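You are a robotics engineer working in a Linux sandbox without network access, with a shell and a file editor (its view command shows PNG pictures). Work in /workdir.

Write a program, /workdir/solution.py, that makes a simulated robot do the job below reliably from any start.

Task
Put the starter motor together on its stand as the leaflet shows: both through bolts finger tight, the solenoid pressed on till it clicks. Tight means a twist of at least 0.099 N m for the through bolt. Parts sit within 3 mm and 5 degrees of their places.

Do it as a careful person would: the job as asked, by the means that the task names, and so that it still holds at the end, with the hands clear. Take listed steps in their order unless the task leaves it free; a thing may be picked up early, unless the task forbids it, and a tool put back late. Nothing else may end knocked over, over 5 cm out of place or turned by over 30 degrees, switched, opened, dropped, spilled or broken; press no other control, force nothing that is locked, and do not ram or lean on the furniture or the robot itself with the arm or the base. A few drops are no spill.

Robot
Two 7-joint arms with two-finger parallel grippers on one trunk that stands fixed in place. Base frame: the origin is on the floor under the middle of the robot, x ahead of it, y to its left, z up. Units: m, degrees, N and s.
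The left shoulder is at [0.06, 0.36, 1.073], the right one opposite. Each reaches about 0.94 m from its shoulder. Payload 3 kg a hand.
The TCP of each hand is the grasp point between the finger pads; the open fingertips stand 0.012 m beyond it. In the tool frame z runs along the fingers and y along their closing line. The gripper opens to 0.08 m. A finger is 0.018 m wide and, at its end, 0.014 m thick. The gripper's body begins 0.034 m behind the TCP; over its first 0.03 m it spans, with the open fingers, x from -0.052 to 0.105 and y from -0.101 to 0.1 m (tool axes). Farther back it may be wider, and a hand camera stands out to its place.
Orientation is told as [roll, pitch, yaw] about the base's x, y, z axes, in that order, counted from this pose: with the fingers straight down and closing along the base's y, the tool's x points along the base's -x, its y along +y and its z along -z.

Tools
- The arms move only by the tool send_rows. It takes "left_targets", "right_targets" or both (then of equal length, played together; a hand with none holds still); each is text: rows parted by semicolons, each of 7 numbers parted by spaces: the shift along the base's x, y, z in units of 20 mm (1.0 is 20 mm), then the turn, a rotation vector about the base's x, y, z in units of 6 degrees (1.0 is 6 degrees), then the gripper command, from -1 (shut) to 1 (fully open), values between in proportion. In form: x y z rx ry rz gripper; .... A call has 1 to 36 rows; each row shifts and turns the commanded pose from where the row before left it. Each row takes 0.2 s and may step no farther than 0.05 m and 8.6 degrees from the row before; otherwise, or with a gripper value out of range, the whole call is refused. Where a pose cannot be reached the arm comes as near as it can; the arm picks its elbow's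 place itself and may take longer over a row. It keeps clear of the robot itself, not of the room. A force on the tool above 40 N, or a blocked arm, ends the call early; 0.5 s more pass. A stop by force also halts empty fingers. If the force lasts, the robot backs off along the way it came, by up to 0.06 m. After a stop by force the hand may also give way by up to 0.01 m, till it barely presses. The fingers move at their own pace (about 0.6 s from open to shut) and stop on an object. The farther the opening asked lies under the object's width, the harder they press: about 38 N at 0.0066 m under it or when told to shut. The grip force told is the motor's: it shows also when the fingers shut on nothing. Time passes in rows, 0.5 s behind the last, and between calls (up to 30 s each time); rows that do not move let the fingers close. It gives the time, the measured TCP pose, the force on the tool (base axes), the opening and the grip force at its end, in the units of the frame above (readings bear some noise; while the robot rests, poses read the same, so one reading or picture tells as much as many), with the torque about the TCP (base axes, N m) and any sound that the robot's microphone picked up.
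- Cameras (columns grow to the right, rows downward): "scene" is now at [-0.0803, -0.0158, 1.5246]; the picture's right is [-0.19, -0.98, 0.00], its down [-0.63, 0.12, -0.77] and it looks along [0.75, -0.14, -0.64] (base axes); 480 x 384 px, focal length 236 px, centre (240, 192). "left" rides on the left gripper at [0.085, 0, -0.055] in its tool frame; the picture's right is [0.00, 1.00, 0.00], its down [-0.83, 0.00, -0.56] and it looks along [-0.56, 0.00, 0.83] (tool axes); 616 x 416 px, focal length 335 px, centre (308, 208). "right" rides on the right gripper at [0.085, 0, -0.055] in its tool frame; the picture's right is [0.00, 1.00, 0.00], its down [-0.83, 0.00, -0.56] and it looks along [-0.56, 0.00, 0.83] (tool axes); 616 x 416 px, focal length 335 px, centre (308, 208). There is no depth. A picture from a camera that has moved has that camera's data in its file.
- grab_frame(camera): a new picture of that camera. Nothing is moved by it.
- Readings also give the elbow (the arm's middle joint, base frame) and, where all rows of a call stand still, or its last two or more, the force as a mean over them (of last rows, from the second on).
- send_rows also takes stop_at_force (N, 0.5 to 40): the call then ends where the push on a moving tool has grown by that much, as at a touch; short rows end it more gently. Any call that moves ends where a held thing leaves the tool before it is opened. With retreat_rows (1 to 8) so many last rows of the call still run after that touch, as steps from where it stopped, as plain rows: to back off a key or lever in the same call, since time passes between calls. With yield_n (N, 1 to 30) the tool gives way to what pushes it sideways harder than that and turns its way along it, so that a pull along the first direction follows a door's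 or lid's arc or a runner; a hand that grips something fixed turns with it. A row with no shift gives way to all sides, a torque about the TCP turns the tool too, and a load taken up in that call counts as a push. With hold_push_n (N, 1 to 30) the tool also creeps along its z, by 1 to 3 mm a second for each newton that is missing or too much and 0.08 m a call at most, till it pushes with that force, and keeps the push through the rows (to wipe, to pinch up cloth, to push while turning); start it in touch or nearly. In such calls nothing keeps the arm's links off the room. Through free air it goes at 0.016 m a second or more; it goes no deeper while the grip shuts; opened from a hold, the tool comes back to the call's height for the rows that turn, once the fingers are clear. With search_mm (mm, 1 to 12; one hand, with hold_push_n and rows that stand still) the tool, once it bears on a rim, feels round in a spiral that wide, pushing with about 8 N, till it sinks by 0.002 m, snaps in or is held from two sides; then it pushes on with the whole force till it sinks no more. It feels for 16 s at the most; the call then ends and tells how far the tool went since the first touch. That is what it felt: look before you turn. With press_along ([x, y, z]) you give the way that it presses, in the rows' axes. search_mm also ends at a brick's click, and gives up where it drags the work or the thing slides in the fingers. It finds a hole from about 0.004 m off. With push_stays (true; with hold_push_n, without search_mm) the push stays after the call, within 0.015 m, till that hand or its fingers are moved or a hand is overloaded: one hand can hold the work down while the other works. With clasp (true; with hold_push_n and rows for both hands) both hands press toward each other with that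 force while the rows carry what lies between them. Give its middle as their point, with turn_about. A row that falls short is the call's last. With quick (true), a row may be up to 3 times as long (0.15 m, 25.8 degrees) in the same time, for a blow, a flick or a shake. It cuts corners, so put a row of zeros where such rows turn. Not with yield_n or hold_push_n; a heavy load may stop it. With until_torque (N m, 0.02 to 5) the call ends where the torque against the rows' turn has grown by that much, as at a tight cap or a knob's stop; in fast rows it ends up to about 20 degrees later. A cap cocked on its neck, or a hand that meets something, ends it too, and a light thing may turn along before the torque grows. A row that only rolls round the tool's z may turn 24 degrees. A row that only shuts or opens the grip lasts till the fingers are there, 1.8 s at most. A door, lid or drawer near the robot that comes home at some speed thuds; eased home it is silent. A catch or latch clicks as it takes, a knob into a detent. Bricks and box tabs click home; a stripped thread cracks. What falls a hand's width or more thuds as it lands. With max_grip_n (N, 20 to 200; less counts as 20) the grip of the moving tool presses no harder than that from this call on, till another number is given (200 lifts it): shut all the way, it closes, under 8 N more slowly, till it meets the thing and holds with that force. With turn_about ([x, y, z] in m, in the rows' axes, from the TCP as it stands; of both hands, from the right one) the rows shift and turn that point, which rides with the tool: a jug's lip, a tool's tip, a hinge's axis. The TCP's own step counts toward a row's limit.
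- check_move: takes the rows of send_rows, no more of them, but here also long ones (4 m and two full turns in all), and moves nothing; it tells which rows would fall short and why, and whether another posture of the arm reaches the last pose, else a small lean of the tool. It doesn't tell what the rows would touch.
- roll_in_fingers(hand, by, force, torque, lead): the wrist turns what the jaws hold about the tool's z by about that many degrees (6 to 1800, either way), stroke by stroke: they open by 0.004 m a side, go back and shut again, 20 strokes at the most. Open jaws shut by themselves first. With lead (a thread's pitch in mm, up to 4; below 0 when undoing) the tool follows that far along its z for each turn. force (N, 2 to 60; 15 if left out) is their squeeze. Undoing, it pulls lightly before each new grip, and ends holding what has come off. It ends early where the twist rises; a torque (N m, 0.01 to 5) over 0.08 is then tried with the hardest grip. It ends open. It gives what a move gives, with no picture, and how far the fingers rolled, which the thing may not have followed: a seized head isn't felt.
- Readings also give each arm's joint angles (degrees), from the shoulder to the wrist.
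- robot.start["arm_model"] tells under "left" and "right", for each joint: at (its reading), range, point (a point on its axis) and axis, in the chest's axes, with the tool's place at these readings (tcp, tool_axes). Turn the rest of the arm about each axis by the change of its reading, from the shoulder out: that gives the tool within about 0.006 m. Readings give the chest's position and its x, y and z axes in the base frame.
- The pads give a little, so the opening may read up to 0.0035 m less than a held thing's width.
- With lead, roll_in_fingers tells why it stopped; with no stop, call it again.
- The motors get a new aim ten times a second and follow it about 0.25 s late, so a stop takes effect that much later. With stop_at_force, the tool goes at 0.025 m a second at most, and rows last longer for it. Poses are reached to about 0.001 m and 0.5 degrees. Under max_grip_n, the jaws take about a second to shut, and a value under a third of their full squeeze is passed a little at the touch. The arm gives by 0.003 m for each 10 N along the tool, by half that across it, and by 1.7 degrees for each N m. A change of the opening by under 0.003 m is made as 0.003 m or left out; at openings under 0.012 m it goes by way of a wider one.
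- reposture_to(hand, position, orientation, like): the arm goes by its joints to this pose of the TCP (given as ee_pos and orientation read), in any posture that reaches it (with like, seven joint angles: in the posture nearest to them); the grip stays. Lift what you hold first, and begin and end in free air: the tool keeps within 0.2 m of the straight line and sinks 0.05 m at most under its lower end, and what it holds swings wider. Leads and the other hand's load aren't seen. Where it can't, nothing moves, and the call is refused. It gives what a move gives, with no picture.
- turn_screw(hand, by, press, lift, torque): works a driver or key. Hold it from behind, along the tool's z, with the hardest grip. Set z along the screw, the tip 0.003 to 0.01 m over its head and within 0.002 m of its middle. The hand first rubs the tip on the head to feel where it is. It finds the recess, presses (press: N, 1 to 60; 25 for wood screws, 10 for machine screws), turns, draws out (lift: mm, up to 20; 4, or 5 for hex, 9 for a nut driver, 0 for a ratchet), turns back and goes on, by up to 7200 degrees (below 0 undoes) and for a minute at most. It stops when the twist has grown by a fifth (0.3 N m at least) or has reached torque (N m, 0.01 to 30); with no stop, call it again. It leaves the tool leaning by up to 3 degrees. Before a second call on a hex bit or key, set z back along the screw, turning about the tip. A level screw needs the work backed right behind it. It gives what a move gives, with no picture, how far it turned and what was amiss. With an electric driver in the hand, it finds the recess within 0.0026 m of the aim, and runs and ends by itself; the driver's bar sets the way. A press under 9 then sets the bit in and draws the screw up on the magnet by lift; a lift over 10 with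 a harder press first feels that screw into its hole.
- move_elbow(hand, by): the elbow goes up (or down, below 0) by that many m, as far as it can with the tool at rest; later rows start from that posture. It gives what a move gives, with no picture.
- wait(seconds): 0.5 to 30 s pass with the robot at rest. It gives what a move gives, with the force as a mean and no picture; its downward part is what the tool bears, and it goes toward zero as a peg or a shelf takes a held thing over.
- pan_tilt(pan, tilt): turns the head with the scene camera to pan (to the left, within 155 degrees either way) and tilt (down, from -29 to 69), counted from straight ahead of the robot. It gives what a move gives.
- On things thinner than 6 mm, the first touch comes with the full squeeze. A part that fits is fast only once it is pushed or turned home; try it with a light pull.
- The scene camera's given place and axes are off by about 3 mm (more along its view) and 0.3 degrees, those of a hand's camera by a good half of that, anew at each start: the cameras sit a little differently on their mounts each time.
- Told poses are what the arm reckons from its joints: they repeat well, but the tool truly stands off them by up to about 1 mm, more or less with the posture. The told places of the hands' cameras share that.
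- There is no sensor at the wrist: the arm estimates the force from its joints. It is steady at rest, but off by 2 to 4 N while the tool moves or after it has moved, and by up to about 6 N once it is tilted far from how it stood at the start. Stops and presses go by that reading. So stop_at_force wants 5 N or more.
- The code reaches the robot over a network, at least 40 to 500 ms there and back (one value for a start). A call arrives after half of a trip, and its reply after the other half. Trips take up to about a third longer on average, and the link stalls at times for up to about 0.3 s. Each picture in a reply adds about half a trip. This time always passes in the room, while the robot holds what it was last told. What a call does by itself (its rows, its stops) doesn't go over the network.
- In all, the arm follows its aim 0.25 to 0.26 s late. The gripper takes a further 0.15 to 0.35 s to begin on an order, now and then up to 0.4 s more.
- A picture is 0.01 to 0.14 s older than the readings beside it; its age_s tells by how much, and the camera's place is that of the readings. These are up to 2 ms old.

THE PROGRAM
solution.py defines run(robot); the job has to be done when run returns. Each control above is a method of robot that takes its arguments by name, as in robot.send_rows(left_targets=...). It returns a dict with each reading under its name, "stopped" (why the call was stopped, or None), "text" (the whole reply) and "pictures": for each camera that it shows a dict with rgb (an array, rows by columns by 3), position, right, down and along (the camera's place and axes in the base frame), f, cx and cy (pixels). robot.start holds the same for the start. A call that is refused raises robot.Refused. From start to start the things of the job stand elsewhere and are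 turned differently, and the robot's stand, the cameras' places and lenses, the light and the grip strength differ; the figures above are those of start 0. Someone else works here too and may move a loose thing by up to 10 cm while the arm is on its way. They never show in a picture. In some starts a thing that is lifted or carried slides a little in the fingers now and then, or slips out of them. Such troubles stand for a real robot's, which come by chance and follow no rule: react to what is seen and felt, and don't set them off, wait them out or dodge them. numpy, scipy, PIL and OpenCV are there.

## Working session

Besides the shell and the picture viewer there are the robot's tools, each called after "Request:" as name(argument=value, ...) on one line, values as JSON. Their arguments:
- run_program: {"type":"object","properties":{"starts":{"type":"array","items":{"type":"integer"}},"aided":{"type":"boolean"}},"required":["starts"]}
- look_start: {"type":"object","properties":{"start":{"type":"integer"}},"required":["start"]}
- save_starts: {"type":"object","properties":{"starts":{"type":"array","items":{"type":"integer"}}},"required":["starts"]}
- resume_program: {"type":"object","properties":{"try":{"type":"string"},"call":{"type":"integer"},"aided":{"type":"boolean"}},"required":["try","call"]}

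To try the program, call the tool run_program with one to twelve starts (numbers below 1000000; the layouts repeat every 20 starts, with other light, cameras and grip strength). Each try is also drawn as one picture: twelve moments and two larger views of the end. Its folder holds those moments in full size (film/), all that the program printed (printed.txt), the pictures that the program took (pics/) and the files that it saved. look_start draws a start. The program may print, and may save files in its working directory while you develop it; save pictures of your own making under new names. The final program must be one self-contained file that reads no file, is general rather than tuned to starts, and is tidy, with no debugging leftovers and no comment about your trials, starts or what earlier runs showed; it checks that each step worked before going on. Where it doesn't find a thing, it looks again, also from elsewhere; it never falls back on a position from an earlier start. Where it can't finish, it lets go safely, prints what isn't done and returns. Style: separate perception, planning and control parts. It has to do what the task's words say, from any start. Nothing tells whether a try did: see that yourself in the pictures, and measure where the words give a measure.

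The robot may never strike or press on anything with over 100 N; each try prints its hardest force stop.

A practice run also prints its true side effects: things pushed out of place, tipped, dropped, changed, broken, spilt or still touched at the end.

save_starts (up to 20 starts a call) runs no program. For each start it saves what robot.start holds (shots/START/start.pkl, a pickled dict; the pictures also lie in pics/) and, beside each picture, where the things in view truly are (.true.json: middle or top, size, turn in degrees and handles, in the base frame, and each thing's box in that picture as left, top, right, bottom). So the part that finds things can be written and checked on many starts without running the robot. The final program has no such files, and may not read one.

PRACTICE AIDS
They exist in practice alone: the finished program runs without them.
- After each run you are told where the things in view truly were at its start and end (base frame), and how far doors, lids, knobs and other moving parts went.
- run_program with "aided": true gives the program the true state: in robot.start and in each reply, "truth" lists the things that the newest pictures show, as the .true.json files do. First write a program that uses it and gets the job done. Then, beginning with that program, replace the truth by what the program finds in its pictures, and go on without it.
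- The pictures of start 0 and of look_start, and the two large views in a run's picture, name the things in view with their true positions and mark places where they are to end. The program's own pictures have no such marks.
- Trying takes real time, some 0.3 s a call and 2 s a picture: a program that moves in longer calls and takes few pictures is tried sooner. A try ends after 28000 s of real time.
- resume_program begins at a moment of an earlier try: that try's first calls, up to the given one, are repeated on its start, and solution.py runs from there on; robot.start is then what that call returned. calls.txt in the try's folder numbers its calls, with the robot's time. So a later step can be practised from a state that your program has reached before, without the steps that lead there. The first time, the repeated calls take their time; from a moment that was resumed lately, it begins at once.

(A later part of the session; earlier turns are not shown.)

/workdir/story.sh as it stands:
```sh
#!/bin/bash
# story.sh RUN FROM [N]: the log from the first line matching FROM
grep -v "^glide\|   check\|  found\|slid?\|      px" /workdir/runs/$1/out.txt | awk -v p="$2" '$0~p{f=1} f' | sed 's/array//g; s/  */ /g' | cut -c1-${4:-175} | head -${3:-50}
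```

```bash
cd /workdir; ./story.sh 024_start15 "FORCED DROP planet gear" 42; echo ......; ./story.sh 024_start9 "FORCED DROP solenoid plunger" 36
```

```text
FORCED DROP planet gear at [ 763.3 -108.1 889.8] share 0.99
planet gear: forced; trying again.
SETBACK at call 226 [('left', ([ 763.1, -108. , 952. ]), 0.0), ('right', ([ 500.6, -448.9, 1049.3]), 0.0798)]
 TRUTH planet gear [0.784, -0.119, 0.842] [0.836, 0.849] yaw -89.0 tilt 0
 TRUTH planet gear [0.763, -0.131, 0.842] [0.836, 0.849] yaw -15.0 tilt 0
 TRUTH planet gear [0.743, -0.11, 0.857] [0.85, 0.864] yaw -140.0 tilt 0
===== planet gear 470.6
UNTWIST left [-5.1, -15.4, -6.3, 138.8, -1.7, 56.7, -10.1]
 fit 62 seated colour 0.27 planet gear moved [-0.1 1. -2.1] [ 0. 0. -0.] sup 0.38/141 at [ 763.5 -107.4 835. ] yaw -0.0
 near seat [(([14.7, -7. , 21.4]), 22, 0.37, np.float64(0.27)), (([12.8, -5.7, 10.9]), 5, 0.4, np.float64(0.28)), (([2.2, 7.9, 2. ]), 11, 0.45, np.float64(0.23)), (([ 3.3, -9.
plan planet gear tilt 8 left pick [ 776.4 -116.8 871.1] [ 0.17 -0.41 -0.89] swing -42 w 17.0 place [ 763.6 -108.4 869.1] [ 0.4 -0.4 -0.83] swing -11 cost 166 real 620
 fit 66 hover planet gear moved [ 5. -1.2 0.1] [-0. 0. 0.] sup 0.31/137 at [ 782.1 -114.7 848.4] yaw -0.2
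planet gear: something has been moved; trying again.
SETBACK at call 244 [('left', ([ 774.7, -124.3, 920.5]), 0.0795), ('right', ([ 500.6, -450.5, 1049.9]), 0.0798)]
 TRUTH planet gear [0.784, -0.119, 0.842] [0.836, 0.849] yaw -89.0 tilt 0
 TRUTH planet gear [0.763, -0.131, 0.842] [0.836, 0.849] yaw -15.0 tilt 0
 TRUTH planet gear [0.743, -0.11, 0.857] [0.85, 0.864] yaw -140.0 tilt 0
===== planet gear 506.8
 fit 67 seated colour 0.27 planet gear moved [ 0.1 0.7 -2.4] [-0. 0. 0.] sup 0.33/143 at [ 763.7 -107.7 834.7] yaw -0.0
 near seat [(([-3.1, 8.2, -1.7]), 7, 0.39, np.float64(0.23)), (([2.7, 8.4, 1.4]), 12, 0.43, np.float64(0.22)), (([13.7, -4.8, 10.3]), 5, 0.4, np.float64(0.28)), (([14. , -5.2,
plan planet gear tilt 7 left pick [ 773.7 -111.9 875.8] [ 0.44 -0.18 -0.88] swing 11 w 17.0 place [ 763.6 -108.4 868.6] [ 0.26 -0.26 -0.93] swing -11 cost 100 real 656
 fit 71 hover planet gear moved [-8.1 -0.4 0. ] [-0. 0. -0.] sup 0.40/131 at [ 768. -113.3 853.4] yaw 0.0
grip [ 0.4 -0.5 0.1] 17.0 0.0 22.2 [0.8 0.7 0. ]
planet gear: the jaws did not close on it; trying again.
SETBACK at call 265 [('left', ([ 768.7, -109.6, 925.6]), 0.0311), ('right', ([ 499.9, -449.3, 1049.7]), 0.0798)]
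 TRUTH planet gear [0.784, -0.119, 0.842] [0.836, 0.849] yaw -89.0 tilt 0
 TRUTH planet gear [0.763, -0.131, 0.842] [0.836, 0.849] yaw -15.0 tilt 0
 TRUTH planet gear [0.743, -0.11, 0.857] [0.85, 0.864] yaw -140.0 tilt 0
===== planet gear 552.7
 fit 72 seated colour 0.26 planet gear moved [-0.5 1. -2.1] [0. 0.1 0. ] sup 0.32/136 at [ 763.2 -107.4 835. ] yaw -0.0
 near seat [(([ 7.4, -11.5, 23.9]), 9, 0.41, np.float64(0.29)), (([14.3, -7.1, 21.1]), 23, 0.37, np.float64(0.28)), (([-5.2, 6.9, 0.4]), 16, 0.4, np.float64(0.24)), (([ 7.8, -
UNTWIST right [-5.2, -15.7, -6.0, 139.0, -2.0, 56.5, -9.9]
plan planet gear tilt 6 left pick [ 770.9 -116.8 883.3] [ 0.35 -0.27 -0.9 ] swing 5 w 17.0 place [ 763.6 -108.4 868.6] [ 0.26 -0.26 -0.93] swing -11 cost 92 real 696
 fit 76 hover planet gear moved [-4. 8. -0.] [ 0. -0. 0.] sup 0.39/129 at [ 767.5 -110.9 860.9] yaw -0.0
planet gear: something has been moved; trying again.
SETBACK at call 281 [('left', ([ 769.2, -112. , 933.2]), 0.0795), ('right', ([ 499.6, -449.6, 1050.1]), 0.0798)]
 TRUTH planet gear [0.784, -0.119, 0.842] [0.836, 0.849] yaw -89.0 tilt 0
 TRUTH planet gear [0.763, -0.131, 0.842] [0.836, 0.849] yaw -15.0 tilt 0
 TRUTH planet gear [0.743, -0.11, 0.857] [0.85, 0.864] yaw -140.0 tilt 0
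===== planet gear 588.5
 fit 77 seated colour 0.28 planet gear moved [-0.5 0.9 -1.3] [0. 0.1 0. ] sup 0.28/147 at [ 763.1 -107.5 835.8] yaw -0.0
 near seat [(([ 5.8, -8.7, 26.2]), 11, 0.41, np.float64(0.28)), (([-9.1, 8.1, -0.6]), 30, 0.4, np.float64(0.24)), (([13.7, -4.5, 10.2]), 8, 0.35, np.float64(0.24)), (([-4. , 7
......
FORCED DROP solenoid plunger at [ 776.3 -185.9 918.2] share 0.78
solenoid plunger: forced; trying again.
SETBACK at call 584 [('left', ([ 500.4, 450.6, 1049.7]), 0.0797), ('right', ([ 776.7, -185.1, 1005.2]), 0.0)]
 TRUTH solenoid plunger [0.766, -0.173, 0.836] [0.816, 0.856] yaw 21.0 tilt 74
===== solenoid plunger 1458.0
UNTWIST right [-5.5, -15.2, -5.8, 138.5, -1.7, 56.9, -10.3]
 fit 165 seated colour 0.85 solenoid plunger moved [ 0.6 -0.1 -2.7] [0. 0.3 0. ] sup 0.29/219 at [ 771.7 -177.9 807.4] yaw 0.0
SNAP at call 594 real 1685
===== solenoid 1480.9
plan solenoid tilt 0 right pick [ 624.3 -319.1 798.4] [-0.17 0.65 -0.74] swing 101 w 42.0 place [ 771.1 -177.8 883.1] [ 0.22 0.63 -0.74] swing 57 cost 122 real 1687
 fit 170 yaw solenoid moved [-0.2 0.1 -1.4] [ 0. -0. -0.6] sup 0.69/769 at [ 624.1 -319. 740.1] yaw 33.5
 fit 171 hover solenoid moved [-0.2 -0.7 -0.8] [ 0. -0. 0.] sup 0.61/559 at [ 623.9 -319.7 739.2] yaw 33.5
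grip [ 0.2 -0.7 -0.5] 42.0 0.0434 37.8 [ 2. -2.3 -0.7]
 fit 172 held solenoid moved [-0.1 -0.2 0.2] [ 0.3 -0.1 0. ] sup 0.61/459 at [ 771.4 -177.2 883.2] yaw -0.4
 fit 172 base nose housing moved [-0.4 0.5 0.5] [0. 0.1 0.1] sup 0.67/492 at [ 770.7 -119.3 827.8] yaw 0.1
 fit 173 held solenoid moved [ 0. 0.1 -0. ] [-0.1 0. -0. ] sup 0.61/460 at [ 770.3 -177.4 866.8] yaw 0.2
 fit 174 held solenoid moved [-0. -0.1 0. ] [ 0. -0. 0.] sup 0.58/459 at [ 770.9 -177.1 867.7] yaw 0.2
down True [-0.1 -0. 23.4] [ 1.6 -1.9 -4.5] 0.0434
 TRUTH solenoid [0.771, -0.176, 0.888] [0.85, 0.925] yaw -90.0 tilt 1
down True [ 1.6 0.3 22.9] [ 1.1 -1.9 -3.3] 0.0434
 TRUTH solenoid [0.772, -0.176, 0.887] [0.849, 0.925] yaw -90.0 tilt 2
down True [-0.3 1.1 23.5] [ 1.6 -2.3 -4.4] 0.0434
 TRUTH solenoid [0.77, -0.175, 0.888] [0.85, 0.926] yaw -91.0 tilt 2
down True [-1. -0.3 23.2] [ 2.8 -3.1 -4.1] 0.0434
 TRUTH solenoid [0.77, -0.177, 0.888] [0.849, 0.926] yaw -91.0 tilt 3
down True [ 0.2 -1. 23. ] [ 1.8 -2.7 -4.3] 0.0433
 TRUTH solenoid [0.771, -0.177, 0.887] [0.849, 0.926] yaw -91.0 tilt 3
 fit 180 held solenoid moved [0.2 0.5 0. ] [ 2.7 -0.9 0. ] sup 0.57/475 at [ 771.2 -175.3 883.7] yaw 0.1
 fit 180 base nose housing moved [-0.1 -0.4 -0.1] [0. 0. 0.] sup 0.66/495 at [ 770.6 -119.7 827.8] yaw 0.2
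 fit 181 held solenoid moved [-0. 0. 0.1] [ 0.4 -0.1 0. ] sup 0.59/477 at [ 770.5 -177.9 867.3] yaw 0.2
down True [ 0.4 -0.4 23.6] [ 1.6 -1.8 -4.3] 0.0433
 TRUTH solenoid [0.771, -0.177, 0.888] [0.85, 0.925] yaw -91.0 tilt 0
down True [ 1.7 -0.7 23.2] [ 2. -1.5 -5.1] 0.0433
 TRUTH solenoid [0.772, -0.177, 0.887] [0.85, 0.924] yaw -91.0 tilt 0
down True [ 0.4 0.6 23.7] [ 1.7 -2.1 -4.9] 0.0433
 TRUTH solenoid [0.771, -0.176, 0.888] [0.851, 0.925] yaw -91.0 tilt 0
```

```bash
cd /workdir; ./story.sh 024_start7 "FORCED DROP planet carrier" 30 | grep -v "^ fit.*\(hover\|yaw \w* \w* moved\)"; echo ....; ./story.sh 024_start15 "FORCED DROP planet carrier" 34
```

```text
FORCED DROP planet carrier at [827.6 -6.9 798.6] share 0.35
planet carrier: forced; trying again.
SETBACK at call 85 [('left', ([826.6, -7.4, 924.4]), 0.0), ('right', ([ 500. , -449. , 1050.3]), 0.08)]
 TRUTH planet carrier [0.813, -0.005, 0.758] [0.717, 0.8] yaw -61.0 tilt 73
===== planet carrier 190.7
 likely planet carrier [([813.6, -5.9, 757.4]), ([798.6, -81.2, 930. ]), ([829.9, -84.9, 894.2]), ([828.7, 15.1, 756.4]), ([ 759.8, -161.9, 797. ]), ([816. , -81.1, 913.2]), (
 fit 31 close 0.52 tilt 73 planet carrier moved [0. 0. 0.] [0. 0. 0.] sup 0.77/614 at [842.9 26.1 744.9] yaw -120.7
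UNTWIST right [-5.3, -15.7, -5.8, 138.9, -2.3, 56.7, -10.0]
plan brush holder tilt 0 left pick [747.8 7.7 762.1] [ 0.19 -0.32 -0.93] swing -33 w 46.0 place [630.4 83.3 762.9] [ 0.19 -0.32 -0.93] swing -34 cost 76 ASIDE real 364
grip [ 0.8 0.3 -0.9] 46.0 0.0453 22.9 [ 0.4 -0.2 -0.1]
put down [ 0.4 -0.5 2.1] [ 0. -0.5 0.6]
 fit 38 close 0.50 tilt 1 brush holder moved [0. 0. 0.] [0. 0. 0.] sup 0.77/1176 at [631.6 82. 739.9] yaw -128.2
===== planet carrier 314.0
plan planet gear tilt 0 right pick [663.6 -83.7 761.5] [ 0.29 0. -0.96] swing -25 w 17.0 place [630.4 191.3 762. ] [ 0.21 0.21 -0.96] swing 1 cost 36 ASIDE real 428
grip [ 0.4 0. -0.5] 17.0 0.0154 22.8 [-0.3 0.6 -1.7]
put down [ 0.4 0.4 -0.9] [-1.2 -0.4 -1.3]
 fit 43 close 0.55 tilt 2 planet gear moved [0. 0. 0.] [0. 0. 0.] sup 0.65/213 at [630.3 190.4 740.2] yaw 159.0
===== planet carrier 371.8
UNTWIST left [-5.1, -15.6, -6.1, 139.2, -1.9, 56.0, -9.9]
plan planet gear tilt 0 right pick [623.2 -93.7 759.4] [ 0. 0. -1.] swing -18 w 17.0 place [618.4 -24.7 759.9] [ 0. 0. -1.] swing -23 cost 16 ASIDE real 483
grip [ 0.7 -0.1 -0.4] 17.0 0.0151 23.3 [ 0.7 -1.2 -2.6]
put down [ 1.3 0.5 -0.9] [0.7 1.4 0.1]
 fit 48 close 0.61 tilt 1 planet gear moved [0. 0. 0.] [0. 0. 0.] sup 0.63/209 at [618. -24.9 739.6] yaw 80.9
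===== planet carrier 418.6
Stopped: no hand can get at the planet carrier.
Not done: planet carrier not in place, planet gear not in place, planet gear not in place, planet gear not in place, gear cover not in place, armature not in place, field yoke
....
FORCED DROP planet carrier at [817. -25.8 808.1] share 0.45
planet carrier: forced; trying again.
SETBACK at call 89 [('left', ([817.7, -26.6, 933. ]), 0.0), ('right', ([ 499.7, -449.7, 1050.2]), 0.0798)]
 TRUTH planet carrier [0.807, -0.038, 0.779] [0.726, 0.833] yaw -80.0 tilt 35
===== planet carrier 184.4
 likely planet carrier [([806.9, -37.9, 778.7]), ([782.9, -64.5, 828.1]), ([810.4, -59.5, 786.5]), ([790.1, -37.3, 813.8]), ([856.8, 44.8, 774.6]), ([ 855.6, -292.6, 776.9]), 
 fit 33 close 0.55 tilt 35 planet carrier moved [0. 0. 0.] [0. 0. 0.] sup 0.73/547 at [820.2 -16.5 742.5] yaw -115.6
plan planet carrier tilt 35 right pick [797.1 -54.6 813.5] [-0. 0. -1.] swing 36 w 41.5 place [617. 82.1 814.3] [ 0. 0. -1.] swing 7 cost 135 ASIDE real 351
 fit 37 hover planet carrier moved [-0.3 -0.2 0.5] [-0. 0. 0.1] sup 0.87/105 at [819.9 -16.7 743. ] yaw -115.5
grip [ 0.4 -0.3 -0.5] 41.5 0.0406 31.5 [ 0.4 -2.2 -0.8]
put down [ 0.9 0.6 -8. ] [2.2 0. 0. ]
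 fit 38 close 0.54 tilt 78 planet carrier moved [0. 0. 0.] [0. 0. 0.] sup 0.68/700 at [670.2 135.3 744.7] yaw -13.9
===== planet carrier 295.1
plan planet carrier tilt 78 left pick [649.7 114.6 757.4] [-0.4 -0.41 -0.82] swing 68 w 12.0 place [6.300e+02 1.000e-01 9.399e+02] [ 0.55 -0.84 -0.03] swing 68 cost 129 ONWARD
plan planet carrier tilt 78 right pick [606.7 -47.3 941.3] [ 0.55 0.84 -0.03] swing -20 w 41.5 place [ 770.6 -120.5 864.1] [ 0. 0. -1.] swing 26 cost 40 real 415
 fit 42 hover planet carrier moved [-0.1 0.2 0. ] [-0. 0. 0.1] sup 0.67/371 at [670. 135.5 744.7] yaw -13.8
grip [-0.1 0.1 -0.8] 12.0 0.0115 30.9 [-0.5 -0.6 1.7]
 fit 43 meeting planet carrier moved [ 0.9 -1.2 -0.8] [ 0.5 0.1 -0.7] sup 0.61/605 at [653.1 21.2 938.2] yaw 83.7
 fit 44 meeting planet carrier moved [ 0.9 -1.2 -0.8] [ 0.5 0.1 -0.7] sup 0.61/605 at [653.1 21.2 938.2] yaw 83.7
grip [ 0. -1. -0.1] 41.5 0.0406 30.7 [-0.7 1.3 7.9]
 fit 45 held planet carrier moved [ 0.2 -0.6 1. ] [-0.9 1.3 0. ] sup 0.41/342 at [ 767.8 -122.4 870.8] yaw 119.2
 fit 45 base ring gear moved [-0.1 0.2 0.5] [ 0.1 -0. 0. ] sup 0.82/264 at [ 770.5 -120.3 826.8] yaw -29.9
 fit 46 held planet carrier moved [ 0.7 0.7 -0.5] [ 0.6 0.9 -0. ] sup 0.72/334 at [ 770.9 -119.6 854.3] yaw 119.7
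 fit 47 held planet carrier moved [ 0.2 0.3 -0.2] [ 0.2 -0.1 -0. ] sup 0.73/332 at [ 771.2 -119.8 854.7] yaw 120.3
 fit 48 held planet carrier moved [ 0.1 0.1 -0.1] [ 0.1 -0.1 -0. ] sup 0.74/332 at [ 770.9 -119.9 855.2] yaw 119.7
down False [ 0.2 -0.5 0.2] [ 1.4 -0.5 -1.1] 0.0406
 TRUTH planet carrier [0.771, -0.12, 0.826] [0.781, 0.872] yaw 30.0 tilt 1
 fit 49 seated colour 0.79 planet carrier moved [ 0.2 -0. 1.5] [ 0.1 0.1 -1.4] sup 0.76/100 at [ 770.6 -120.1 760.1] yaw 118.6
 TRUTH planet carrier [0.771, -0.119, 0.804] [0.759, 0.85] yaw 29.0 tilt 0
SNAP at call 171 real 500
===== planet gear 379.0
plan planet gear tilt 0 right pick [603.9 -7. 760.3] [ 0. 0. -1.] swing -18 w 17.0 place [ 784.3 -120.5 866.1] [ 0. 0. -1.] swing -18 cost 56 real 506
 fit 51 hover planet gear moved [-0.3 -0.9 0. ] [ 0. -0. -0.] sup 0.61/104 at [603.6 -8. 740.4] yaw -0.0
grip [-0.5 -0.2 -0.8] 17.0 0.0154 30.4 [ 0. -0.4 0.1]
```

```bash
cd /workdir; ls; wc -l src/*; cat build.sh
```

```text
body.py
both.sh
brief.sh
build.sh
cases.py
data.py
dev.py
dropdata.py
ed.py
fingcal.py
fitparts.py
handview.py
lib0.py
mont.py
pics
prof.py
resume.py
rimfit.py
runs
s13.py
shots
show.py
solution.py
src
src_ctx3
src_ctx4
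start0
story.sh
summ.sh
t1.py
t10.py
t11.py
t12.py
t13.py
t14.py
t15.py
t16.py
t2.py
t2b.py
t3.py
t4.py
t5.py
t6.py
t7.py
t8.py
t9.py
v
   111 src/a_geometry.py
   143 src/b_shapes.py
   147 src/b_tparts.py
   594 src/c_perception.py
   169 src/c_world.py
   492 src/d_planning.py
   170 src/e_control.py
   512 src/f_job.py
    89 src/z_dev.py
  2427 total
#!/bin/bash
cd /workdir
if [ "$1" = final ]; then cat src/[a-y]_*.py | grep -v '#DEV' | sed 's/#FINAL //' > solution.py; else cat src/[a-z]_*.py > solution.py; fi
python3 -c "import ast;ast.parse(open('solution.py').read())"
```

```bash
cd /workdir; cat src/c_world.py
```

```text
GOOD_FIT, POOR_FIT = 0.4, 0.28


class Bench:
    """What is known of the things on the bench, kept up to date from pictures."""

    def __init__(self):
        self.housing, self.parts = leaflet()
        self.racks = []
        self.clear_table = np.zeros((0, 3))

    @property
    def table(self):
        return self.housing.pose.p[2] - TABLE_UNDER_HOUSING

    def known(self, *without):
        return [part for part in (self.housing, *self.parts, *self.racks) if part.pose and part not in without]

    def loose(self):
        return [part for part in self.known() if not part.installed]

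    def missing(self):
        """The parts whose place is unknown, those that are easiest to tell first."""
        return sorted((part for part in self.parts if not part.pose),
                      key=lambda part: (bool(part.rack) and part.shape is not ARMATURE, -part.shape.radius))

    def placed(self):
        """The shapes whose colours must not be taken for a missing part."""
        return [(part.shape, part.pose) for part in self.known(*self.racks)] + [(LUGS, self.housing.pose)]

    def seat(self, part):
        """Where the part belongs, going by where its base is now."""
        base = upright(part.base.pose.p, self.housing.pose.yaw) if part.shape is BOLT else part.base.pose
        return upright(base.apply(part.seat), self.housing.pose.yaw)

    def blockers(self, part, pose, views):
        """The placed shapes that may hide some of the part, at that pose, from the views."""
        found = []
        for other, view in product(self.known(part), views):
            sight, offset = pose.apply(part.shape.middle) - view.camera.p, other.middle - view.camera.p
            nearest = np.clip(offset @ sight / (sight @ sight), 0.0, 1.0) * sight
            if np.linalg.norm(offset - nearest) < sum(np.hypot(p.shape.radius, p.shape.height / 2) for p in (part, other)):
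                found.append(other)
        return [(other.shape, other.pose) for other in dict.fromkeys(found)]

    def area(self, step):
        """Places all over the table's top."""
        return grid(([1, 0, 0], 0.2, step), ([0, 1, 0], 0.56, step)) + self.housing.pose.p - [0.08, 0.0, TABLE_UNDER_HOUSING]

    def find_upright(self, part, area, views):
        """Looks for the part standing at the free places of an area of the table."""
        free = (np.abs(self.housing.pose.local(area)[:, :2]) > STAND_PLATES[0, 2:4]).any(1)
        for other in self.loose():
            free &= np.linalg.norm((area - other.middle)[:, :2], axis=1) > min(other.shape.radius, other.shape.height / 2)
        return find_standing(part, area[free], views, self.placed()) if free.any() else None

    def note_upright(self, part, pose):
        part.pose = pose
        if part.rack and all(flat_distance(rack.pose.p, pose.p) > 0.015 for rack in self.racks):
            self.racks.append(Part("rack", rack_shape(part.rack), pose=upright(pose.p), installed=True))

    def search(self, views):
        """Notes where the table is bare, and looks for the missing parts that should still be standing."""
        places, patch = self.area(0.012), np.concatenate([circle(0.02, 0.0, 6), circle(0.045, 0.0, 12)])
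        self.clear_table = places[Colouring(views, [TABLE_BLUE]).blobs(patch, places) > 0.6]
        for part in self.missing():
            fit = None if part.astray else self.find_upright(part, self.area(0.004), views)
            dev_found(part, fit)  #DEV
            if fit:
                self.note_upright(part, fit.pose)

    def likely_places(self, part, views):
        """Where the views suggest that the middle of a part lies, whichever way up it is."""
        over_table = (self.area(0.005)[:, None] + UP * np.array([[0.006], [0.015], [0.024], [0.033], [0.042]])).reshape(-1, 3)
        over_stand = self.housing.pose.apply(grid(([1, 0, 0], 0.07, 0.007), ([0, 1, 0], 0.1, 0.007), (UP, 0.09, 0.01))) + UP * 0.05
        space = np.concatenate([over_table, over_stand])
        fits = [self.find_upright(part, self.area(0.004), views)]
        fits += [fit for merit, fit in find_fallen(part.shape, space, views, self.placed(), self.table, 6) if merit > 0.08]
        places = []
        for place in (fit.pose.apply(part.shape.middle) for fit in fits if fit):
            if all(np.linalg.norm(place - other) > 0.02 for other in places):
                places.append(place)
        dev_note("   likely", part.name, [dev_mm(place) for place in places])  #DEV
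        return places[:4]

    def identify(self, part, place, views):
        """Looks for the part in close views of a place; returns whether it is there."""
        shape, nearby = part.shape, grid(*[(axis, 0.012, 0.004) for axis in np.eye(3)])
        fit = part.rack and self.find_upright(part, nearby[nearby[:, 2] == 0] + [*place[:2], self.table], views)
        if fit and fit.support > 0.55:
            dev_fit("racked", part, fit, views[0], fit.pose)  #DEV
            self.note_upright(part, fit.pose)
            return True
        for merit, fit in find_fallen(shape, nearby + place, views, self.placed(), self.table, 1)[:1]:
            fit = polish(shape, fit.pose, views, LOOSE_SLACK, 7 * np.eye(3)[:2], self.blockers(part, fit.pose, views))
            dev_fit("close %.2f tilt %.0f" % (merit, fit.pose.tilt), part, fit, views[0], fit.pose)  #DEV
            if merit > 0.3 and fit.support > 0.45:
                pose = flipped(shape, fit.pose) if shape in REVERSIBLE and fit.pose.tilt > 90 else fit.pose
                part.pose = upright(pose.p, pose.yaw) if pose.tilt < 4 and not part.rack else pose
        return bool(part.pose)

    def audit(self, views):
        """Forgets the loose parts that the views should show but do not; returns whether there were any."""
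        gone = []
        for part in self.loose():
            others = self.blockers(part, part.pose, views)
            showing = [view for view in views if view.shows(part.pose.apply(part.shape.skin)).all()]
            showing = clearest(showing, part.shape, part.pose, others, 1) if showing else []
            if showing and colour_share(part.shape, part.pose, showing, others, [TABLE_BLUE]) > 0.15:
                fit = measure_resting(part.shape, part.pose, showing, 4 * MM, others)
                if fit.points > 30 and fit.support < 0.36:
                    dev_fit("GONE", part, fit, showing[0], part.pose)  #DEV
                    gone.append(part)
        for part in gone:
            part.lose()
        return bool(gone)

    def remeasure(self, part, views, reach, slack, any_yaw=False):
        """Updates the pose of a part that should be about where it was; returns whether the views show it."""
        fit = measure_resting(part.shape, part.pose, views, reach, self.blockers(part, part.pose, views), slack, any_yaw)
        dev_fit("yaw" if any_yaw else "base" if part.installed else "hover", part, fit, views[-1], part.pose)  #DEV
        if fit.support > GOOD_FIT:
            part.pose = fit.pose
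        return fit.support > GOOD_FIT

    def check_seat(self, part, seat, views):
        """Takes the part as installed if the views show it in its seat; returns whether they do."""
        others = self.blockers(part, seat, views)
        fit = measure_seated(part.shape, seat, (-3 * MM, part.short + 4 * MM), views, others)
        colour = colour_share(part.shape, fit.pose, views, others, COLOURS[part.shape])
        dev_fit("seated colour %.2f" % colour, part, fit, views[0], seat)  #DEV
        if fit.support * np.sqrt(colour) > 0.2 and abs(fit.pose.p[2] - seat.p[2]) < 2.8 * MM and fit.pose.tilt < 3:
            part.pose, part.installed = upright(fit.pose.p, fit.pose.yaw), True
        return part.installed

    def find_head(self, bolt, views):
        """Updates the pose of a bolt that hangs in its ear; gives its height over the thread's start, or None."""
        ear = upright(bolt.base.pose.apply(bolt.seat))
        others = self.blockers(bolt, ear, views)
        fit = measure_head(ear, views, others)
        colour = colour_share(BOLT_HEAD_ONLY, fit.pose, views, others, COLOURS[BOLT])
        dev_fit("head colour %.2f" % colour, bolt, fit, views[0], ear)  #DEV
        if fit.support < GOOD_FIT or colour < 0.3:
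            return None
        bolt.pose = upright(fit.pose.apply(UP * BOLT_HEAD) - UP * BOLT_HEAD, fit.pose.yaw)
        return bolt.pose.p[2] - ear.p[2]

    def check_bolt(self, bolt, views):
        """Takes a bolt as installed if its head hangs at the right height and its end stands in the tapped hole."""
        self.remeasure(bolt.base, views, 3 * MM, (2.0, 2.0, 0.7, 0.2, 0.2, 3.0), any_yaw=True)
        height = self.find_head(bolt, views)
        if height is not None and abs(height) < 2.8 * MM:
            hole = upright(self.housing.pose.apply([*bolt.seat[:2], 0.0]))
            bolt.installed = measure_shank(hole, views, self.blockers(bolt, hole, views)) < 3.5 * MM

    def search_seat(self, part, views):
        """Looks for the part in its seat, and then caught on the way into it; returns whether it is there."""
        seat = self.seat(part)
        others = self.blockers(part, seat, views)
        if part.shape is BOLT:
            self.check_bolt(part, views)
        else:
            self.check_seat(part, best_yaw(part.shape, seat, views, others) if part.keyed else seat, views)
        if not part.pose:
            fit = find_near_seat(part, seat, views, others)
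            part.pose = fit and fit.pose
        return bool(part.pose)
```

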